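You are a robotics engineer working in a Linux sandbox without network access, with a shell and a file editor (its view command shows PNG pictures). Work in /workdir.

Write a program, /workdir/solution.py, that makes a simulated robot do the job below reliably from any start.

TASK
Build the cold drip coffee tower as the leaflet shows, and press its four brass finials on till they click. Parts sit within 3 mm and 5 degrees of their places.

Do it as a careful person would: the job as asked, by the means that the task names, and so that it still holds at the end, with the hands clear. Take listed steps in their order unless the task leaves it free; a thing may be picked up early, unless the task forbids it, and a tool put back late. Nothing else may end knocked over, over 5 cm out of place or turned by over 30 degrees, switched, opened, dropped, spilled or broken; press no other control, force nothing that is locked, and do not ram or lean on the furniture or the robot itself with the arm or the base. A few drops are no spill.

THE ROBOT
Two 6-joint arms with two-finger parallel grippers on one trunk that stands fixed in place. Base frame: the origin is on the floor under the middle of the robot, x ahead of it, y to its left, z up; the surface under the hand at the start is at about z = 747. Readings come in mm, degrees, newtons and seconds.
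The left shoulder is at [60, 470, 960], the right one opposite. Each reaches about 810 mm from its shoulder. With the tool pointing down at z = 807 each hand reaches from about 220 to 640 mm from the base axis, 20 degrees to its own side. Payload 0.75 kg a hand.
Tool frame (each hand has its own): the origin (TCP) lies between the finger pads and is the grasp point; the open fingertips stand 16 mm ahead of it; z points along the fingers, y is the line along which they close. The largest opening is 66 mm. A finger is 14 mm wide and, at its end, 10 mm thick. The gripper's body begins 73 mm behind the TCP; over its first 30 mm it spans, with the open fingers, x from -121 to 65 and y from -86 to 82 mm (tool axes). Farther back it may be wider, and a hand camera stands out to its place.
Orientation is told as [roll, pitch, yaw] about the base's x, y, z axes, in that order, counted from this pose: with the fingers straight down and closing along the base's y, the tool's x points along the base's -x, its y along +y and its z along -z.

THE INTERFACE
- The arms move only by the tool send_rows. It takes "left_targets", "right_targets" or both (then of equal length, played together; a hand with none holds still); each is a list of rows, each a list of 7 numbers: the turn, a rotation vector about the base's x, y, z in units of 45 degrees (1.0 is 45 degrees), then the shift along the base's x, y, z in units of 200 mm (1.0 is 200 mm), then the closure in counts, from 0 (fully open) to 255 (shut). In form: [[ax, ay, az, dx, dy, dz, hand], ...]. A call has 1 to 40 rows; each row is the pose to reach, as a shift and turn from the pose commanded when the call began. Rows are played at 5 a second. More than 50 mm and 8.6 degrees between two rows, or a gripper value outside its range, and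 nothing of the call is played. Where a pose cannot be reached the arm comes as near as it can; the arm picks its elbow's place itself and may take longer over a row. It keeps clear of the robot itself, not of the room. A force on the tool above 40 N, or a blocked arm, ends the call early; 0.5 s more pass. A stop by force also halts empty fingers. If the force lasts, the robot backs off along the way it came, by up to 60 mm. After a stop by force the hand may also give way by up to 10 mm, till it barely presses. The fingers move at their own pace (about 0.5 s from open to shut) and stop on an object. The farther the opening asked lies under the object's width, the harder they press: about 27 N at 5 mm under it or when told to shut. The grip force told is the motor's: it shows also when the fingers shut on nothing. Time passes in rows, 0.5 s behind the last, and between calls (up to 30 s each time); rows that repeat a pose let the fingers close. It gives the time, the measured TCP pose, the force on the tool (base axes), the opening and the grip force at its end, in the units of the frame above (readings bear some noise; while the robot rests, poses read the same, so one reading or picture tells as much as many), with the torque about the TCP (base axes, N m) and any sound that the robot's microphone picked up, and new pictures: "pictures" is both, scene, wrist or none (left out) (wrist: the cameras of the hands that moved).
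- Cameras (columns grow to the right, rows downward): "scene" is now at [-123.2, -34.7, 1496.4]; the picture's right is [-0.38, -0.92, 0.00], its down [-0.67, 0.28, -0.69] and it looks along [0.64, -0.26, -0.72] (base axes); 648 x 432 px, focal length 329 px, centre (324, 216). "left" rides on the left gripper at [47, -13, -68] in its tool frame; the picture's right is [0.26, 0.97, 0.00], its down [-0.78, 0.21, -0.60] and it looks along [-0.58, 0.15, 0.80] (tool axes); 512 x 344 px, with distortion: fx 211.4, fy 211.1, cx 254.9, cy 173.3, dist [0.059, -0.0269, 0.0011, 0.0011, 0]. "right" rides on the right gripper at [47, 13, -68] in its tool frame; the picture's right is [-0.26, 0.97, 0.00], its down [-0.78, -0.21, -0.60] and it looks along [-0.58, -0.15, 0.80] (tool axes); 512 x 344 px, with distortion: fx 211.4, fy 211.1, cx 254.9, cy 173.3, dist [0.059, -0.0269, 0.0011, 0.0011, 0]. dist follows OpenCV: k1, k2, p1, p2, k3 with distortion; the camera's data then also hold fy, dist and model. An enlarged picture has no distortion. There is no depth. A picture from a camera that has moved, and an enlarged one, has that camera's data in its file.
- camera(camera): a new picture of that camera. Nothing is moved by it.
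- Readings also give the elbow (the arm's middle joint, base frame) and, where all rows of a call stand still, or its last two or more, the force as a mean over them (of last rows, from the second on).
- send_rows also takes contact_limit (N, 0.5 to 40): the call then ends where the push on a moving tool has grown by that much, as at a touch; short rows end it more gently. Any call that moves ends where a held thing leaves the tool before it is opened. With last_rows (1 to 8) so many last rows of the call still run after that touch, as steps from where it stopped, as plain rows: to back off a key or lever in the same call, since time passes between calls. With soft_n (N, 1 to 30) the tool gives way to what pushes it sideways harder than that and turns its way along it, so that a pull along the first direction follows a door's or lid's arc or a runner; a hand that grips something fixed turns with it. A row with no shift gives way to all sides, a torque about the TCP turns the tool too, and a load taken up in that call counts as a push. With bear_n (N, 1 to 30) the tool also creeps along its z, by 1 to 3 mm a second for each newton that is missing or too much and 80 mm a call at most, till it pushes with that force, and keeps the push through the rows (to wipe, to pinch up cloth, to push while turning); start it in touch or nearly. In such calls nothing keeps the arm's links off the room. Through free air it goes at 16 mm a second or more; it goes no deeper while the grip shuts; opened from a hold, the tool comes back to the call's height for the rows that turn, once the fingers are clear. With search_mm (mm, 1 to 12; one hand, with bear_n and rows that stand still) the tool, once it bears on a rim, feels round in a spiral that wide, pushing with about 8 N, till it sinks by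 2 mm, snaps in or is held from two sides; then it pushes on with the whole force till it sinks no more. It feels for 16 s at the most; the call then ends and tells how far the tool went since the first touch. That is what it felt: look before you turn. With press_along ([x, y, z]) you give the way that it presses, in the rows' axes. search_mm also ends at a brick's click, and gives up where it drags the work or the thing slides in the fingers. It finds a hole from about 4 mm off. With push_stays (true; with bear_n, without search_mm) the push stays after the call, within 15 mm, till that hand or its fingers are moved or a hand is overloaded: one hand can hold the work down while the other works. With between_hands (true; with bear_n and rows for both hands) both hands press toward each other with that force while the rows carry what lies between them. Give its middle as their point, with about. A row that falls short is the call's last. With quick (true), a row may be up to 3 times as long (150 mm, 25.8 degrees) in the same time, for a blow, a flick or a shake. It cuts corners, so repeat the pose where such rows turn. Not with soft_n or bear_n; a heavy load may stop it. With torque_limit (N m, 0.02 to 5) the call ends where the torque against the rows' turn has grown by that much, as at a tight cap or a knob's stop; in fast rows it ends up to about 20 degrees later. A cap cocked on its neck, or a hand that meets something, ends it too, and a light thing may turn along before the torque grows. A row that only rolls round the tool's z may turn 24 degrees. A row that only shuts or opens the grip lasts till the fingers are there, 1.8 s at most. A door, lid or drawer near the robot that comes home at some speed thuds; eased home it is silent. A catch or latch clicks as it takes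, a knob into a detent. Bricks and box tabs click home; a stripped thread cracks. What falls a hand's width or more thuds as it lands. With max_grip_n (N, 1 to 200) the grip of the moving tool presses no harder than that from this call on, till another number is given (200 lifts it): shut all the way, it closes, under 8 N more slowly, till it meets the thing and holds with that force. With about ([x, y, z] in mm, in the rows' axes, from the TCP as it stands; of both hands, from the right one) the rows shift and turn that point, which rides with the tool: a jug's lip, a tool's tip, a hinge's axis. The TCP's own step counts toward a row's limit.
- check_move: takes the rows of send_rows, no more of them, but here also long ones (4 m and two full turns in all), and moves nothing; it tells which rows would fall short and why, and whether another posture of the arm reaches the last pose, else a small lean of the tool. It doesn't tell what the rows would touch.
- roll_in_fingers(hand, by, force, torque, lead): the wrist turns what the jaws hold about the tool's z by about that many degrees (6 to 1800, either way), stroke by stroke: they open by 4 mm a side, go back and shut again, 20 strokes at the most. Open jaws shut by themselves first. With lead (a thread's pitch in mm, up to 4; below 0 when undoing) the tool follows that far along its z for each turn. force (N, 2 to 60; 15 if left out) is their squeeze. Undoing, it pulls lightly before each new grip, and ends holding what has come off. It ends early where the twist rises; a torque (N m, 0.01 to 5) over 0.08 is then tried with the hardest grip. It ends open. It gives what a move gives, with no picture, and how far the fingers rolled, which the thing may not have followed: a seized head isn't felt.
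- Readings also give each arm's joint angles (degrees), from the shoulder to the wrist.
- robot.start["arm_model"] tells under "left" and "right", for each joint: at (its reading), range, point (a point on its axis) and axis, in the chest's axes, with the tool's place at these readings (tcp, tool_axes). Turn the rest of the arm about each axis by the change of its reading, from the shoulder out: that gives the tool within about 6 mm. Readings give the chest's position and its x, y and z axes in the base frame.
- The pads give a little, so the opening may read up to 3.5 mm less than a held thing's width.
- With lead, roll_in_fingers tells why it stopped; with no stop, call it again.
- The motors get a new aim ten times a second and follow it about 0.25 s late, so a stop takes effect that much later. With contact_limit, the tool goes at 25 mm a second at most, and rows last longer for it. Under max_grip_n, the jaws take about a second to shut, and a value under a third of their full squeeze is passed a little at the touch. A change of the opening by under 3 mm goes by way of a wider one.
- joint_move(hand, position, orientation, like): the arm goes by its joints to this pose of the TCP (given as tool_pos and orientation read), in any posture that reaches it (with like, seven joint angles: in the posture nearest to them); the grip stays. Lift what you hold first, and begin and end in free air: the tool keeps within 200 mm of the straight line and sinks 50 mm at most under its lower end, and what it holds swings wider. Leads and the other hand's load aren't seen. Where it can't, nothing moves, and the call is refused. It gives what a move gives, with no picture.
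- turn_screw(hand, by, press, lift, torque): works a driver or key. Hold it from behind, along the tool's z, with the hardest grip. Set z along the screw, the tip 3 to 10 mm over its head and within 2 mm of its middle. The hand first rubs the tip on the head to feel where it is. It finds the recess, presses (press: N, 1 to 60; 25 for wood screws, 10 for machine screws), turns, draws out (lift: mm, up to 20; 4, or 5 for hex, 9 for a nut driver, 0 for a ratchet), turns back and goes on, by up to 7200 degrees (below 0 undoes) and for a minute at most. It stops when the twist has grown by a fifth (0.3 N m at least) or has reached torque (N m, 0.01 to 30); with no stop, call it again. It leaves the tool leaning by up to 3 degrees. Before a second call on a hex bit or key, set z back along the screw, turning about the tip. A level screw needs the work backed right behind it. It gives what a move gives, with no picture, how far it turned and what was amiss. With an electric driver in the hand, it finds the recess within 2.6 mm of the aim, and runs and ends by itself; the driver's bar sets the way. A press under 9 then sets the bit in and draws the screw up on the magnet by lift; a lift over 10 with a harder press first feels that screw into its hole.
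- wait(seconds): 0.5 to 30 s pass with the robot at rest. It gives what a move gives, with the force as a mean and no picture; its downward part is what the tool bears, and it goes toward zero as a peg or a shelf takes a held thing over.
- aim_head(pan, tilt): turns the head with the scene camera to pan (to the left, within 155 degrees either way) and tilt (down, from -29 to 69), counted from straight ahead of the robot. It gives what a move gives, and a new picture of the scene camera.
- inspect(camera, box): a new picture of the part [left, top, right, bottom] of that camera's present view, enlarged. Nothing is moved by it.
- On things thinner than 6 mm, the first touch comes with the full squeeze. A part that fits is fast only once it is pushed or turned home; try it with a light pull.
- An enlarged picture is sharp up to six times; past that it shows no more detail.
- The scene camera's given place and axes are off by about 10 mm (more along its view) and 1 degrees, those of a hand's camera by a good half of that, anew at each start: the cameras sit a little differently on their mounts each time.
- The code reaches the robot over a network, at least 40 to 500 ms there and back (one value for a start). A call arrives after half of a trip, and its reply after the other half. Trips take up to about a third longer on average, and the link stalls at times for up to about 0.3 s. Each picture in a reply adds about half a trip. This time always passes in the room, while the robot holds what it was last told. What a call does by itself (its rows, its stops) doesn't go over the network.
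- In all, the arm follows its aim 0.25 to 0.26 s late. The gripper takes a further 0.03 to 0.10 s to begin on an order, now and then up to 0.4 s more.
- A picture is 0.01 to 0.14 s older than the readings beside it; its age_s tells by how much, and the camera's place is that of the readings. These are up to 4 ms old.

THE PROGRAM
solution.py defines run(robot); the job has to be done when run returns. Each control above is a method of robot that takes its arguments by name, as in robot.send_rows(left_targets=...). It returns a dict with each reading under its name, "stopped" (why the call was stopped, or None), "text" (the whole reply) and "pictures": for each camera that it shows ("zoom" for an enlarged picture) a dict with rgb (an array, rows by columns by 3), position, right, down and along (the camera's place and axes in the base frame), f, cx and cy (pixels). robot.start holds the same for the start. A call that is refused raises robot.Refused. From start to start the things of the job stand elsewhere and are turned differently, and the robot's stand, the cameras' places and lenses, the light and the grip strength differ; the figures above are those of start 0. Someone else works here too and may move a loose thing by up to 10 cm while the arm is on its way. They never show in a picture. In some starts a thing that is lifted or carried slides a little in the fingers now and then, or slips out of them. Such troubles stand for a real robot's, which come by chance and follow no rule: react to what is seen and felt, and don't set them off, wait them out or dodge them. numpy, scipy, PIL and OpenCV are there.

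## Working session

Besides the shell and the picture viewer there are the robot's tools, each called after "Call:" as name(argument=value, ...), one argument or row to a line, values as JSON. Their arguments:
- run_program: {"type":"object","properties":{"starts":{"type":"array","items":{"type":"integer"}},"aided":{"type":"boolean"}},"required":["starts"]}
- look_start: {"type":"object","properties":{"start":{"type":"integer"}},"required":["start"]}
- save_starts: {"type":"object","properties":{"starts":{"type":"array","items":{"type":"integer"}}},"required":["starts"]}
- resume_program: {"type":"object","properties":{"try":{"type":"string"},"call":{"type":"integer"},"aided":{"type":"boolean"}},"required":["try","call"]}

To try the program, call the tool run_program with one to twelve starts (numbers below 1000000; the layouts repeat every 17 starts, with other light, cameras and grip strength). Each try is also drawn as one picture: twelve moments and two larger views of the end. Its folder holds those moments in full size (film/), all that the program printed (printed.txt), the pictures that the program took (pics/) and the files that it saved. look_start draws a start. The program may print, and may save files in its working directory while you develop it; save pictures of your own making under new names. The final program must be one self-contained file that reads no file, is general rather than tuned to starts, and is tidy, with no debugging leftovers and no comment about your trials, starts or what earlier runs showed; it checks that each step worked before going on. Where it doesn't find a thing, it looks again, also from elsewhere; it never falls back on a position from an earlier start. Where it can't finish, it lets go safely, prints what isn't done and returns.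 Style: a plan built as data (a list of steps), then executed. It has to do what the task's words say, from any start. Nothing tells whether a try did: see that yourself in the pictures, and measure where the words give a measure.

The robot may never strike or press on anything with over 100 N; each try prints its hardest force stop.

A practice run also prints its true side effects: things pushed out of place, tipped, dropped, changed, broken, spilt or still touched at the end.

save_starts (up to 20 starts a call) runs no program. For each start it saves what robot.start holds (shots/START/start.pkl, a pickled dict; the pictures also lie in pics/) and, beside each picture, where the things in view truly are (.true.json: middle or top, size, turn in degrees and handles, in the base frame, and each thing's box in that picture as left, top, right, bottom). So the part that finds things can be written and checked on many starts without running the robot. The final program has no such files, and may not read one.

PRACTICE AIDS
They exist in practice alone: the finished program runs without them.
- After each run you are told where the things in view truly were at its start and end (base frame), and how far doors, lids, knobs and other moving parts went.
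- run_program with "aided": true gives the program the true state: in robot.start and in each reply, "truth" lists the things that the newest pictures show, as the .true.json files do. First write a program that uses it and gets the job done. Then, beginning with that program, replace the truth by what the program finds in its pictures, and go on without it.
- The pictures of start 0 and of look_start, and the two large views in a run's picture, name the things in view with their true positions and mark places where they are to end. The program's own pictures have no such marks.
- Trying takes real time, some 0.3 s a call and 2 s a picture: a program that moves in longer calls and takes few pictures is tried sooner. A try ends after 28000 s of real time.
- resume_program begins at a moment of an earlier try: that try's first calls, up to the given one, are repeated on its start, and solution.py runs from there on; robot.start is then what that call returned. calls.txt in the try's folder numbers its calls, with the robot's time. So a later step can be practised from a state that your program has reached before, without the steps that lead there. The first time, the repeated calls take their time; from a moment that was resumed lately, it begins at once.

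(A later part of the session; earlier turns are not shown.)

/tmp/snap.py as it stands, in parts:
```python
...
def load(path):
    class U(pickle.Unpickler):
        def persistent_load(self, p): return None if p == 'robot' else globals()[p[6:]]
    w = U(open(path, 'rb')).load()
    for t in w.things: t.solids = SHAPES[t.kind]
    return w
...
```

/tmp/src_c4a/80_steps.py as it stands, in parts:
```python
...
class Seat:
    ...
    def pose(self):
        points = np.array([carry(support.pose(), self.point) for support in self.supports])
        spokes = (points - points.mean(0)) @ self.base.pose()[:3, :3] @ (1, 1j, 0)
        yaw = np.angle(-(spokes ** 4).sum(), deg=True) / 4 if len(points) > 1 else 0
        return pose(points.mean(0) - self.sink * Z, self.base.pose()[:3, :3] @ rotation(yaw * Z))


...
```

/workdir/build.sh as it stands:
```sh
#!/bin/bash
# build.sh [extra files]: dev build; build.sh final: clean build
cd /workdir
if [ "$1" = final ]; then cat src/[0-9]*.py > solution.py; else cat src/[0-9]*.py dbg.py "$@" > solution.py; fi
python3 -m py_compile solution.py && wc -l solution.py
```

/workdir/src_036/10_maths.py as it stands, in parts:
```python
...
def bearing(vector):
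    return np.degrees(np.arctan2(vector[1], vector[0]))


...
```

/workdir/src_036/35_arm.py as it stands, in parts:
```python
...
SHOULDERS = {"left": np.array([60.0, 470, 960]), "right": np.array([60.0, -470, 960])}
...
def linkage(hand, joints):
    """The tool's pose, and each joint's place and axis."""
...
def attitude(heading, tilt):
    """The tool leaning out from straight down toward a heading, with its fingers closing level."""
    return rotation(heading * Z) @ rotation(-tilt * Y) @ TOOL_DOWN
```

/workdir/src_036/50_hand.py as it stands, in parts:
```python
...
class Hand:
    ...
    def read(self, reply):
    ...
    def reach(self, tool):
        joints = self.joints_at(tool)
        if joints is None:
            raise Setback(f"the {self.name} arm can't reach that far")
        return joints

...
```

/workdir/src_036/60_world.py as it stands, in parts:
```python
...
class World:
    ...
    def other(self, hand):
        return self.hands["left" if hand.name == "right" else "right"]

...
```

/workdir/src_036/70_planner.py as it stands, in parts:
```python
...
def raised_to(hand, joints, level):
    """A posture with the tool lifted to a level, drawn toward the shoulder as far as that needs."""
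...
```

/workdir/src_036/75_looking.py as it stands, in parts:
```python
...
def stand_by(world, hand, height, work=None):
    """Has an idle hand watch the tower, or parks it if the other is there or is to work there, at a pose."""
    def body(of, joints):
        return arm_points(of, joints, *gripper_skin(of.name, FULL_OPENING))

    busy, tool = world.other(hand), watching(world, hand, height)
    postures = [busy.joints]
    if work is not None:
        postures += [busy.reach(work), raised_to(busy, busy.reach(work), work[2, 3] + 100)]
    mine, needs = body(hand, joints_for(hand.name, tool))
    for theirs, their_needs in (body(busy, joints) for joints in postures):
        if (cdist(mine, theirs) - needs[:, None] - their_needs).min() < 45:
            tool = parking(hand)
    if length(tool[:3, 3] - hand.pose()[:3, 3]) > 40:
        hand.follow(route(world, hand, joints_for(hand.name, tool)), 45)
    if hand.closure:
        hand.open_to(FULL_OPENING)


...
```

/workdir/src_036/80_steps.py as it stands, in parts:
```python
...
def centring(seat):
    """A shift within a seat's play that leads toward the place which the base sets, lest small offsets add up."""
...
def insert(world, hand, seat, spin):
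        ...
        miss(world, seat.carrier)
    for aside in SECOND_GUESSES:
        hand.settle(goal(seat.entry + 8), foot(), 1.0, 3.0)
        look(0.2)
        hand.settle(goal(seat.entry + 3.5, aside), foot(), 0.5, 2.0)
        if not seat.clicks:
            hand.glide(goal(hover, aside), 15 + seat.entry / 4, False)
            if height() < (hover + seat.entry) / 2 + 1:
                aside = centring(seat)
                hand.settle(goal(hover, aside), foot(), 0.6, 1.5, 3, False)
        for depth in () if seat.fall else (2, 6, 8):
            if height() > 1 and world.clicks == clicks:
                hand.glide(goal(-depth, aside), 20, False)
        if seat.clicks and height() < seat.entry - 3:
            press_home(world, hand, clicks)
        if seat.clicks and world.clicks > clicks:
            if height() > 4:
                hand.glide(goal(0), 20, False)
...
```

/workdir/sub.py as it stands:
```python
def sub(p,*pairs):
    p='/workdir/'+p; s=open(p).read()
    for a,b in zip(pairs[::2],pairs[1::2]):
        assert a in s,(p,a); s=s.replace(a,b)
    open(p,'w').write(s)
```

View /workdir/runs/036_start206/film.png

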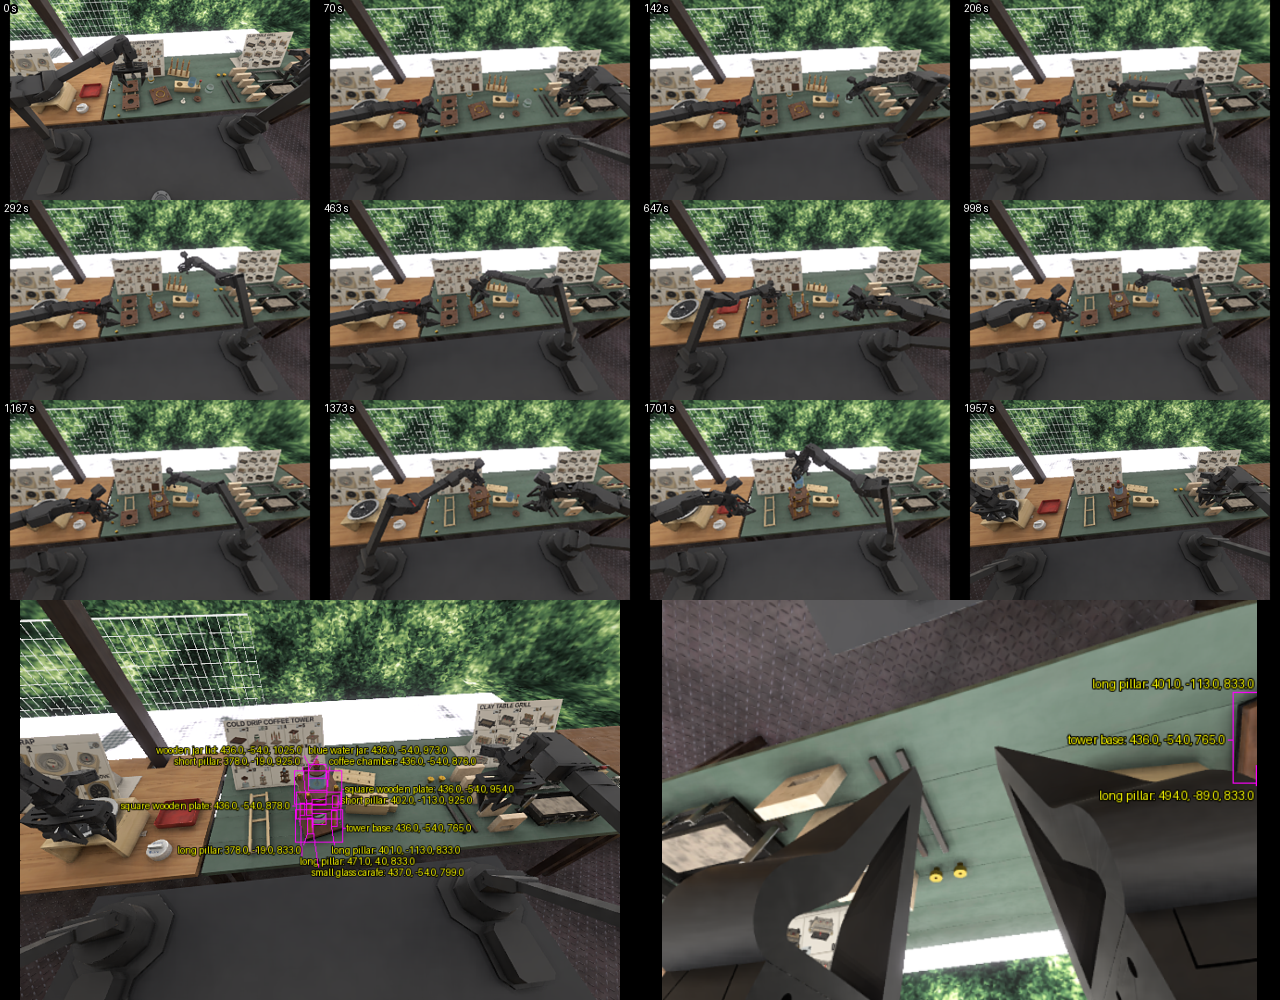

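```bash
cd /workdir; sed -n 237,300p runs/036_start206/log.txt | cut -c1-200; echo; grep -n -E "^>> (p|f|s)|!!|==" runs/036_start201/log.txt | cut -c1-170 | head -40
```

```text
>> pick long pillar right tilt 58 h 97 jaw 35 cost 4.9 at [ 729.5 -179.8  756.5] (cpu 137)
#201 t463 send r x3 p[371.  -15.2 944.4] F[ 4.4  4.1 -2.9] g35.0 0.2  
#202 t471 send r x33 p[ 723.  -181.3  933.1] F[2.9 2.7 3.5] g35.0 0.0  
  [203] right f211: hand 0.35/0.0/0.0 long 0.47/1.4/0.2
#204 t475 send r x8 p[ 722.4 -183.5  907.9] F[1.5 1.3 3.1] g35.0 0.0  
#205 t476 send r x4 p[ 722.2 -182.8  906.1] F[-5.4 -2.9  2.2] g35.0 0.1  
  [206] right f211: hand 0.38/0.0/0.0 long 0.58/0.6/0.1
#207 t479 send r x5 p[ 722.5 -180.4  906.9] F[-0.4  1.3  2. ] g35.0 0.1  
#208 t481 send r x4 p[ 723.3 -182.1  907.9] F[1.9 0.7 1.2] g35.0 0.0  
#209 t484 send r x9 p[ 721.6 -182.5  872.9] F[3.  1.7 3.5] g35.0 0.1  
  [210] right f211: hand 0.40/0.0/0.0 long 0.49/1.4/0.1
#211 t487 send r x4 p[ 721.5 -181.2  869.7] F[0.6 1.2 3.4] g35.0 0.1  
#212 t488 send r x4 p[ 721.1 -181.7  866. ] F[-9.3 -5.8  3.2] g35.0 0.0  
#213 t491 send r x8 p[ 723.2 -181.8  870.3] F[ 0.9 -1.  -6.3] g35.0 0.1  
#214 t493 send r x4 p[ 723.  -182.   870.9] F[ 6.6  2.2 -4.8] g35.0 0.0  
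#215 t495 send r x5 p[ 723.4 -182.3  871.7] F[-1.9 -1.4 -1. ] g35.0 0.1  
#216 t498 send r x8 p[ 723.9 -181.4  874.2] F[-2.1 -1.9 -0.9] g7.1 24.5  
#217 t500 send r x3 p[ 723.8 -181.3  874.3] F[ 2.5  1.2 -2.9] g34.8 0.1  
!! Setback in pick the long pillar is not where it was
!! Setback in bring the long pillar is not where it was
#218 t503 wait  
#219 t504 join l x0 p[254.5 196.8 953.2] F[ 1.2 -0.5 -0.8] g66.1 0.1  
#220 t505 join r x0 p[ 724.2 -181.5  875.5] F[-3.2 -1.4  0.1] g34.8 0.0  
>> find_again long pillar (cpu 139)
#221 t510 send l x21 p[ 229.7  497.  1029.2] F[ 1.9 -0.1 -5.6] g66.1 0.1  
#222 t517 send r x28 p[ 232.1 -497.8 1034. ] F[ 7.  -0.9  2.7] g34.8 0.0  
  guesses [223] scene 0.88[ 730. -180.  757.]L0 0.88[ 726. -181.  757.]L0 0.88[ 737. -183.  749.]L0 0.73[ 757. -187.  756.]L90 0.62[ 877. -211.  756.]L90 (cpu 144)
>> pin_down [ 729.6 -180.2  822.8]
#225 t528 send r x18 p[ 546.6 -260.2 1033. ] F[-14.   -6.8  -5.1] g34.8 0.1  
  [226] right f211: hand 0.59/0.0/0.0 rack 0.66/2.3/0.2 short 0.52/0.9/0.1 short 0.80/0.6/0.1 short 0.80/0.6/0.2 short 0.74/0.8/0.2
  guesses [224] scene 0.88[ 726. -181.  757.]L0 0.88[ 729. -180.  757.]L0 0.87[ 737. -183.  749.]L0 0.55[ 723. -180.  749.]L0 0.52[ 712. -178.  757.]L0 (cpu 146)
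  guesses [227] right 0.83[ 735. -179.  749.]L0 0.79[ 729. -180.  757.]L0 0.79[ 726. -182.  757.]L0 0.56[ 814. -150.  764.]L90 0.54[ 722. -184.  749.]L0 (cpu 148)
    joint 0.83 [ 726. -181.  757.]L0
    joint 0.83 [ 729. -180.  757.]L0
    joint 0.86 [ 737. -183.  749.]L0
    joint 0.54 [ 723. -180.  749.]L0
    joint 0.86 [ 735. -179.  749.]L0
    joint 0.83 [ 729. -180.  757.]L0
    joint 0.83 [ 726. -182.  757.]L0
    joint 0.14 [ 814. -150.  764.]L90
  [227] right f583: long 0.72/1.9/0.8
  == pinned True [ 733. -181.  754.]L1
>> bring long pillars (cpu 150)
#228 t541 send l x16 p[255.7 202.1 948.6] F[0.9 0.  4.7] g66.1 0.1  
>> pick long pillar right tilt 46 h 81 jaw 33 cost 6.4 at [ 732.6 -180.9  754.2] (cpu 151)
#229 t542 send r x3 p[ 548.3 -258.6 1033.4] F[5.5 1.5 4. ] g32.7 0.1  
#230 t546 send r x13 p[ 727.4 -180.9  928.3] F[-17.   -6.3  -1.2] g32.7 0.0  
  [231] right f211: hand 0.33/0.0/0.0 long 0.62/2.6/0.4
#232 t550 send r x9 p[ 727.8 -180.7  911.7] F[20.2  8.7 -0.1] g32.7 0.1  
#233 t552 send r x4 p[ 726.3 -180.9  907.6] F[22.3  9.5 -1.2] g32.7 0.1  
#234 t553 send r x4 p[ 726.6 -182.3  906.3] F[21.4 10.5 -1.6] g32.7 0.1  
  [235] right f211: hand 0.40/0.0/0.0 long 0.54/0.4/0.3
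#236 t558 send r x14 p[ 726.1 -180.9  859. ] F[3.  0.7 3.3] g32.7 0.1  
  [237] right f211: hand 0.46/0.0/0.0 long 0.49/1.0/0.2
#238 t561 send r x4 p[ 724.2 -181.4  851.2] F[10.8  4.9  0.7] g32.7 0.0  
#239 t563 send r x7 p[ 724.8 -182.   854.1] F[ 4.6  2.3 -5.6] g32.7 0.0  
#240 t565 send r x5 p[ 725.2 -181.7  855.2] F[ 3.8  2.4 -2.1] g32.7 0.1  
#241 t568 send r x8 p[ 725.3 -182.   856. ] F[11.8  5.5  0.1] g17.7 23.5  
#242 t571 send r x13 p[ 725.3 -182.3  914.1] F[-1.3 -0.1 -5.4] g17.7 24.3  
  [243] right f211: long 0.61/4.4/2.5
>> place long pillar seat [ 397.3 -109.9  767.2] (cpu 153)
#244 t582 send r x40 p[ 399.3 -111.6  914.7] F[2.4 0.3 3.7] g17.7 24.0  
#245 t584 send r x5 p[ 397.5 -112.5  902. ] F[ 1.3 -0.1  3.8] g17.7 23.4  
  [246] left f483: base 0.51/0.6/0.1 caraf 0.82/0.2/0.1 filte 0.86/1.1/0.2 long 0.70/0.2/0.2 long 0.65/0.2/0.0 long 0.50/0.5/0.2

44:>> find_hidden  (cpu 80)
47:>> pick long pillar right tilt 10 h 81 jaw 33 cost 2.9 at [ 611.7 -258.5  756.7] (cpu 145)
59:>> place long pillar seat [ 360.  -354.2  747. ] (cpu 146)
64:  == held long pillar q0.84 part-seat [ 1.3  2.6 22.1] lean 0.4 corr [-3.1 -0.2  0.7 -0.9  0.4 -0. ]
70:  == held long pillar q0.76 part-seat [-0.1 -0.8  7.4] lean 0.3 corr [-2.4  0.5  0.7 -0.5  0.5 -0. ]
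81:  == held long pillar q0.70 part-seat [ 1.1  0.1 -0.6] lean 0.2 corr [-2.   0.8  0.2 -0.4  0.2 -0.1]
88:  == FREE long pillar q0.68 part-seat [0.9 0.4 0. ] lean 0.4 corr [-1.   0.   0.  -0.4 -0.2 -0.1]
90:>> pick carafe right tilt 28 h 30 jaw 66.0 cost 7.5 at [ 720.3 -274.6  747.4] (cpu 155)
119:>> place carafe seat [428.3 -33.5 767. ] (cpu 156)
125:  == held carafe q0.71 part-seat [-0.7  0.5 25.3] lean 0.6 corr [ 0.   0.2  1.7  0.4 -0.8 -0. ]
134:  == held carafe q0.75 part-seat [ 0.2  0.4 12.6] lean 0.3 corr [ 0.2  0.1  1.5  0.3 -0.8  0. ]
150:  == held carafe q0.74 part-seat [0.9 1.1 2.9] lean 3.3 corr [-3.5  0.   1.8  0.1  3.6 -0. ]
158:  == held carafe q0.74 part-seat [ 0.3 -0.  11.7] lean 0.1 corr [-3.5 -0.   1.8  0.   3.5  0.1]
169:  == held carafe q0.74 part-seat [0.8 1.2 2.7] lean 2.7 corr [-6.4  0.   2.2  0.   7.1  0.2]
177:  == held carafe q0.75 part-seat [ 0.7  0.6 12.4] lean 0.3 corr [-6.1 -0.1  2.1 -0.2  6.9  0.3]
193:  == held carafe q0.74 part-seat [0.8 1.2 2.5] lean 1.8 corr [-8.3 -0.1  2.7 -0.2  9.5  0.7]
200:  == held carafe q0.72 part-seat [ 0.3 -0.8 12.4] lean 0.1 corr [-8.1 -0.2  2.7 -0.3  9.2  0.7]
213:  == held carafe q0.73 part-seat [0.8 1.2 3.1] lean 3.6 corr [-11.9  -0.3   3.3  -0.3  13.9   1.2]
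222:  == held carafe q0.71 part-seat [-0.1 -0.3 12.9] lean 0.8 corr [-12.4  -0.4   3.6  -0.4  14.7   1.3]
234:  == held carafe q0.74 part-seat [0.9 1.1 2.7] lean 2.7 corr [-15.1  -0.5   4.5  -0.5  18.2   1.8]
238:!! Setback in place joint_move was refused: it found no way there; nothing moved
242:>> place carafe seat [429.1 -34.  766.8] (cpu 174)
247:  == held carafe q0.83 part-seat [ 1.5 -0.8 22.8] lean 0.7 corr [-14.5  -0.9   5.   -0.9  16.7   2.1]
252:  == held carafe q0.78 part-seat [ 0.1 -0.2 10.8] lean 0.4 corr [-14.6  -0.8   4.9  -0.9  16.8   2. ]
265:  == held carafe q0.77 part-seat [0.5 1.5 1.4] lean 0.3 corr [-14.5  -0.9   4.7  -1.   16.9   2.1]
272:  == FREE carafe q0.77 part-seat [0.8 0.9 1.4] lean 0.3 corr [ 0.3 -1.2  1.4 -0.4  0.   0.1]
274:>> pick long pillar right tilt 28 h 81 jaw 33 cost 2.0 at [ 609.8 -207.5  757.2] (cpu 188)
290:>> place long pillar seat [491.8  -9.6 766.6] (cpu 189)
295:  == held long pillar q0.65 part-seat [-0.8  1.5 36.4] lean 0.3 corr [-0.6  0.8  0.4 -0.   0.5  0. ]
300:  == held long pillar q0.62 part-seat [ 0.1  0.4 24. ] lean 0.1 corr [-0.9  1.3  0.6  0.4  0.6 -0. ]
310:  == held long pillar q0.75 part-seat [ 0.2 -0.4 -0. ] lean 0.5 corr [-0.7  1.2  0.4  0.1  0.4 -0. ]
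317:  == FREE long pillar q0.68 part-seat [ 0.7 -0.2 -0.5] lean 0.5 corr [ 0.4  0.6 -0.5 -0.1 -0.2  0. ]
319:>> pick long pillar right tilt 20 h 81 jaw 33 cost 1.9 at [ 612.5 -358.2  757.1] (cpu 206)
333:>> place long pillar seat [403.8  29.1 766.5] (cpu 208)
339:  == held long pillar q0.69 part-seat [ 0.7  0.1 37.5] lean 0.5 corr [ 0.1  0.6  0.6 -0.   0.3  0.1]
345:  == held long pillar q0.62 part-seat [-0.2  0.  19.9] lean 0.2 corr [-0.1  0.7  0.2 -0.1  0.4  0.1]
354:  == held long pillar q0.59 part-seat [ 0.2 -0.1 -0.5] lean 0.9 corr [ 1.3 -0.3  0.1 -0.7 -0.5 -0. ]
361:  == FREE long pillar q0.66 part-seat [-0.3  0.7  0.1] lean 0.4 corr [-0.8 -0.1  0.1 -0.1  0.6 -0.1]
363:>> pick long pillar right tilt 20 h 81 jaw 33 cost 1.8 at [ 611.  -307.8  757.4] (cpu 222)
377:>> place long pillar seat [452.6 -97.7 767. ] (cpu 223)
```

```bash
cd /workdir; sed -n 119,170p runs/036_start201/log.txt | cut -c1-170; for r in runs/03[56]_start*; do echo -n "$r: "; awk '/^>> place/{k=$3" "$4; n=0} /== held/{n++} /== FREE/{if(n>3) printf "%s x%d; ", k, (n-1)/2; n=0}' $r/log.txt; echo; done
```

```text
>> place carafe seat [428.3 -33.5 767. ] (cpu 156)
#102 t265 send r x40 p[430.9 -29.2 938.8] F[1.4 2.9 4.2] g56.8 31.7  
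#103 t268 send r x11 p[428.5 -32.3 844.5] F[1.5 1.6 2.1] g56.8 32.0  
  [104] left f651: base 0.53/0.2/0.0 caraf 0.71/0.9/0.7
  [105] scene f1755: base 0.51/0.1/0.0 caraf 0.55/0.4/0.1
  [106] right f211: base 0.60/1.2/0.2 caraf 0.56/0.3/0.2
  == held carafe q0.71 part-seat [-0.7  0.5 25.3] lean 0.6 corr [ 0.   0.2  1.7  0.4 -0.8 -0. ]
#107 t274 send r x6 p[428.  -32.7 831.7] F[-0.8 -3.6  1.7] g56.8 32.1  
#108 t276 send r x4 p[427.  -33.9 830.4] F[-7.8 -7.4  0.8] g56.8 31.9  
#109 t277 send r x4 p[427.5 -33.4 830.2] F[-8.2 -9.   2. ] g56.8 32.4  
#110 t279 send r x4 p[428.2 -32.9 830.7] F[-7.9 -9.8  0.5] g56.8 31.6  
#111 t280 send r x4 p[428.8 -31.7 832. ] F[-7.  -7.3 -1. ] g56.8 32.3  
  [112] left f688: base 0.50/0.1/0.0 caraf 0.75/0.3/0.2
  [113] scene f1846: base 0.50/0.1/0.0 caraf 0.55/0.5/0.1
  [114] right f211: base 0.48/0.9/0.0 caraf 0.56/0.1/0.1
  == held carafe q0.75 part-seat [ 0.2  0.4 12.6] lean 0.3 corr [ 0.2  0.1  1.5  0.3 -0.8  0. ]
#115 t286 send r x6 p[430.1 -31.6 827.9] F[-3.6 -4.   2.5] g56.8 31.6  
#116 t287 send r x4 p[429.1 -32.8 827.3] F[-3.2 -4.7  0.2] g56.8 31.4  
#117 t289 send r x4 p[429.8 -31.1 828.2] F[ 0.2 -0.7  1. ] g56.8 31.7  
#118 t291 send r x4 p[428.6 -32.1 827.3] F[-5.7 -6.5 -0.7] g56.8 31.8  
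#119 t292 send r x4 p[429.1 -31.4 827.9] F[-6.6 -7.9 -0.5] g56.8 32.0  
#120 t294 send r x6 p[429.8 -30.5 824.2] F[1.  1.1 2.6] g56.8 32.3  
#121 t296 send r x4 p[429.4 -30.9 823.6] F[1.6 2.6 0.6] g56.8 31.8  
#122 t298 send r x4 p[429.5 -31.3 823.3] F[ 1.1  1.5 -0.1] g56.8 32.1  
#123 t300 send r x4 p[429.4 -31.6 822.9] F[ 0.1  0.6 -0.6] g56.8 31.5  
#124 t302 send r x6 p[430.3 -31.  822.3] F[-0.2 -2.7  7.1] g56.8 31.9  
#125 t304 send r x6 p[430.7 -30.7 822.1] F[-2.8 -4.1 13.9] g56.8 31.9  
#126 t306 send r x6 p[431.5 -29.1 822.5] F[-1.9 -2.8 15.2] g56.8 31.9  
  [127] left f707: base 0.50/0.3/0.0 caraf 0.75/3.9/4.3
  [128] scene f1904: base 0.51/0.1/0.1 caraf 0.55/0.4/0.2
  [129] right f211: base 0.63/0.7/0.1 caraf 0.53/0.1/0.2
  == held carafe q0.74 part-seat [0.9 1.1 2.9] lean 3.3 corr [-3.5  0.   1.8  0.1  3.6 -0. ]
#130 t311 send r x6 p[431.1 -28.6 822.9] F[-1.7 -3.3  2.4] g56.8 31.3  
#131 t314 send r x7 p[430.4 -28.  833.5] F[-1.1 -1.  -6.7] g56.8 31.9  
#132 t315 send r x5 p[430.7 -32.2 832.5] F[ 8.9 10.3 -4.1] g56.8 31.6  
#133 t317 send r x4 p[429.1 -32.3 831.3] F[ 4.8  6.8 -6.1] g56.8 32.1  
  [134] left f688: base 0.50/0.0/0.0 caraf 0.74/0.3/0.2
  [135] scene f1846: base 0.51/0.1/0.0 caraf 0.53/0.3/0.2
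  [136] right f211: base 0.66/0.6/0.1 caraf 0.55/0.1/0.1
  == held carafe q0.74 part-seat [ 0.3 -0.  11.7] lean 0.1 corr [-3.5 -0.   1.8  0.   3.5  0.1]
#137 t323 send r x7 p[429.2 -32.  827.9] F[-2.1 -2.2  2.3] g56.8 31.6  
#138 t324 send r x4 p[429.2 -32.6 827.1] F[ 4.5  4.1 -0.2] g56.8 31.5  
#139 t326 send r x5 p[428.4 -33.  823.3] F[-5.2 -5.3  2.9] g56.8 31.6  
#140 t328 send r x4 p[428.8 -32.6 823.1] F[-3.5 -4.5  2.8] g56.8 31.9  
#141 t330 send r x5 p[429.7 -31.7 822. ] F[ -8.8 -11.1   8.2] g56.8 32.1  
#142 t332 send r x5 p[430.4 -30.5 822.4] F[ -6.4 -10.3  12.3] g56.8 32.0  
#143 t334 send r x6 p[431.3 -29.7 822.7] F[-5.3 -5.8 15.4] g56.8 31.8  
  [144] left f707: base 0.50/0.2/0.0 caraf 0.74/3.2/3.6
  [145] scene f1921: base 0.52/0.1/0.1 caraf 0.49/0.4/0.2
  [146] right f211: base 0.64/0.5/0.1 caraf 0.53/0.2/0.2
  == held carafe q0.74 part-seat [0.8 1.2 2.7] lean 2.7 corr [-6.4  0.   2.2  0.   7.1  0.2]
#147 t339 send r x6 p[430.9 -29.4 822.7] F[ 0.2 -0.4  2.7] g56.8 32.0  
runs/035_start182: 
runs/035_start183: 
runs/035_start184: 
runs/035_start185: 
runs/035_start186: 
runs/035_start187: 
runs/035_start188: long pillar x2; 
runs/035_start189: 
runs/035_start190: 
runs/035_start191: 
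runs/035_start192: 
runs/035_start198: 
runs/036_start200: 
runs/036_start201: 
runs/036_start202: 
runs/036_start203: 
runs/036_start204: 
runs/036_start205: 
runs/036_start206: 
runs/036_start207: 
runs/036_start208: 
runs/036_start209: finial seat x1; 
runs/036_start210: 
runs/036_start211: 
```

```bash
cd /workdir; grep -l Traceback runs/03*/log.txt; python3 - <<'E'
exec(open('/workdir/sub.py').read())
sub('src/80_steps.py', """                aside = centring(seat)
""", """                aside = centring(seat) if seat.entry > 2 * hover else aside
""")
sub('src/75_looking.py', """    postures = [busy.joints]
    if work is not None:
        postures += [busy.reach(work), raised_to(busy, busy.reach(work), work[2, 3] + 100)]
""", """    postures = [busy.joints]
    if work is not None:
        postures.append(busy.reach(work))
        postures += list(np.linspace(*(raised_to(busy, end, work[2, 3] + 100) for end in postures), 4))
""", '''"""Has an idle hand watch the tower, or parks it if the other is there or is to work there, at a pose."""''',
'''"""Has an idle hand watch the tower, or parks it if the other is there or will pass there on its way to a pose."""''')
E
awk 'length>120{print FILENAME": "FNR}' src/*; grep -n -A22 "def stand_by" src/75_looking.py; for r in runs/036_start*; do grep -E "== (held|FREE) carafe" $r/log.txt | tail -2 | cut -c1-75 | tr '\n' ' '; echo; done
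```

```text
runs/031_start135/log.txt
19:def stand_by(world, hand, height, work=None):
20-    """Has an idle hand watch the tower, or parks it if the other is there or will pass there on its way to a pose."""
21-    def body(of, joints):
22-        return arm_points(of, joints, *gripper_skin(of.name, FULL_OPENING))
23-
24-    busy, tool = world.other(hand), watching(world, hand, height)
25-    postures = [busy.joints]
26-    if work is not None:
27-        postures.append(busy.reach(work))
28-        postures += list(np.linspace(*(raised_to(busy, end, work[2, 3] + 100) for end in postures), 4))
29-    mine, needs = body(hand, joints_for(hand.name, tool))
30-    for theirs, their_needs in (body(busy, joints) for joints in postures):
31-        if (cdist(mine, theirs) - needs[:, None] - their_needs).min() < 45:
32-            tool = parking(hand)
33-    if length(tool[:3, 3] - hand.pose()[:3, 3]) > 40:
34-        hand.follow(route(world, hand, joints_for(hand.name, tool)), 45)
35-    if hand.closure:
36-        hand.open_to(FULL_OPENING)
37-
38-
39-def look_round(world, hand, point, radius=200):
40-    """A wide look from a hand, which teaches both where its arm is and where the things are."""
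41-    return world.look(hand.name, [hand, *world.near(point, radius)])
  == held carafe q0.82 part-seat [1.5 1.6 1.3] lean 0.3 corr [-0.6 -0.   0.   == FREE carafe q0.78 part-seat [0.6 1.5 1.1] lean 0.4 corr [ 1.5  0.7  1. 
  == held carafe q0.77 part-seat [0.5 1.5 1.4] lean 0.3 corr [-14.5  -0.9     == FREE carafe q0.77 part-seat [0.8 0.9 1.4] lean 0.3 corr [ 0.3 -1.2  1. 
  == held carafe q0.85 part-seat [1.4 1.  1.6] lean 0.1 corr [ 0.7 -0.6  0.   == FREE carafe q0.79 part-seat [0.7 1.2 1.3] lean 0.7 corr [ 1.4  0.2  1. 
  == held carafe q0.81 part-seat [1.4 1.  1.2] lean 0.3 corr [-0.2 -0.2  0.   == FREE carafe q0.80 part-seat [0.4 1.4 1.2] lean 1.2 corr [-0.8  1.2  1. 
  == held carafe q0.76 part-seat [1.4 0.2 1.3] lean 0.1 corr [ 0.2 -0.4 -3.   == FREE carafe q0.77 part-seat [1.2 0.5 1.7] lean 0.4 corr [ 0.9 -1.   1. 
  == held carafe q0.83 part-seat [0.9 1.4 1.4] lean 0.3 corr [-0.8 -0.6  0.   == FREE carafe q0.80 part-seat [0.7 1.2 1. ] lean 0.3 corr [ 1.4 -0.   1. 
  == held carafe q0.79 part-seat [1.3 1.  1.7] lean 1.0 corr [-0.1 -2.2  0.   == FREE carafe q0.79 part-seat [0.8 0.7 1.3] lean 0.1 corr [ 1.1  0.3  1. 
  == held carafe q0.84 part-seat [1.1 1.  1.7] lean 0.3 corr [ 0.1 -1.9  0.   == FREE carafe q0.78 part-seat [0.6 0.9 1.4] lean 0.4 corr [0.8 0.8 1.4 0 
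  == held carafe q0.77 part-seat [1.  1.3 1.6] lean 0.3 corr [ 1.  -1.3  0.   == FREE carafe q0.79 part-seat [0.4 1.2 1.4] lean 0.6 corr [-0.2  1.3  1. 
  == held carafe q0.88 part-seat [1.  1.5 1.6] lean 0.7 corr [-2.3 -1.   0.   == FREE carafe q0.81 part-seat [0.6 1.3 1.5] lean 0.2 corr [ 1.3 -0.6  1. 
  == held carafe q0.77 part-seat [1.1 1.1 2.3] lean 2.1 corr [-2.3 -1.9  0.   == FREE carafe q0.83 part-seat [ 1.4 -0.1  0.9] lean 0.5 corr [ 0.9 -1.1  
  == held carafe q0.83 part-seat [1.3 0.9 0.9] lean 0.2 corr [-0.3 -0.5  0.   == FREE carafe q0.76 part-seat [0.9 0.7 1.3] lean 0.2 corr [ 0.7  0.9  1. 
```

```bash
cd /workdir; python3 - <<'E'
exec(open('/workdir/sub.py').read())
sub('src/75_looking.py', '''"""Has an idle hand watch the tower, or parks it if the other is there or will pass there on its way to a pose."""''',
'''"""Has an idle hand watch the tower, or parks it if the other is there or passes there on its way to a pose."""''')
E
awk 'length>120{print FILENAME": "FNR}' src/*; cat > /tmp/t.py <<'E'
exec(open('/tmp/snap.py').read())
fs=sorted(glob.glob('/workdir/runs/036_start204/state_*.pkl'))
n=0
for f in fs[1:20]:
    w=load(f)
    for h in w.hands.values():
        h.world=w; h.follow=lambda path,*a,**k: print('   ->',h.name,linkage(h.name,path[-1])[0][:3,3].round(),end=''); h.open_to=lambda *a:0
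    for h in w.hands.values():
        b=w.built['base'][0].pose()[:3,3]
        o=w.other(h)
        try: stand_by(w,h,900,pose(b+(0,0,200),attitude(bearing(b-SHOULDERS[o.name]),35)))
        except Setback as e: print(e)
    print()
E
python3 /tmp/t.py | head -20; ./build.sh; rm -rf src_037; cp -r src src_037
```

```text
   -> left [ 259.  141. 1010.]   -> right [ 202. -328. 1010.]
   -> left [ 258.  143. 1010.]   -> right [ 202. -327. 1010.]
   -> left [ 258.  143. 1010.]   -> right [ 202. -327. 1010.]
   -> left [ 258.  143. 1010.]   -> right [ 202. -327. 1010.]
   -> left [ 258.  143. 1010.]   -> right [ 202. -327. 1010.]
   -> left [ 258.  143. 1010.]   -> right [ 202. -327. 1010.]
   -> right [ 202. -327. 1010.]
   -> right [ 201. -327. 1010.]
   -> right [ 201. -327. 1010.]
   -> right [ 201. -327. 1010.]
   -> right [ 201. -327. 1010.]
   -> right [ 201. -327. 1010.]
   -> right [ 201. -327. 1010.]
   -> left [ 257.  143. 1010.]   -> right [ 201. -327. 1010.]
   -> left [ 257.  143. 1010.]   -> right [ 201. -327. 1010.]
   -> left [ 257.  143. 1010.]   -> right [ 201. -327. 1010.]
   -> left [ 258.  143. 1010.]   -> right [ 202. -327. 1010.]
   -> left [ 258.  143. 1010.]   -> right [ 202. -327. 1010.]
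   -> right [ 202. -327. 1010.]
2162 solution.py
```

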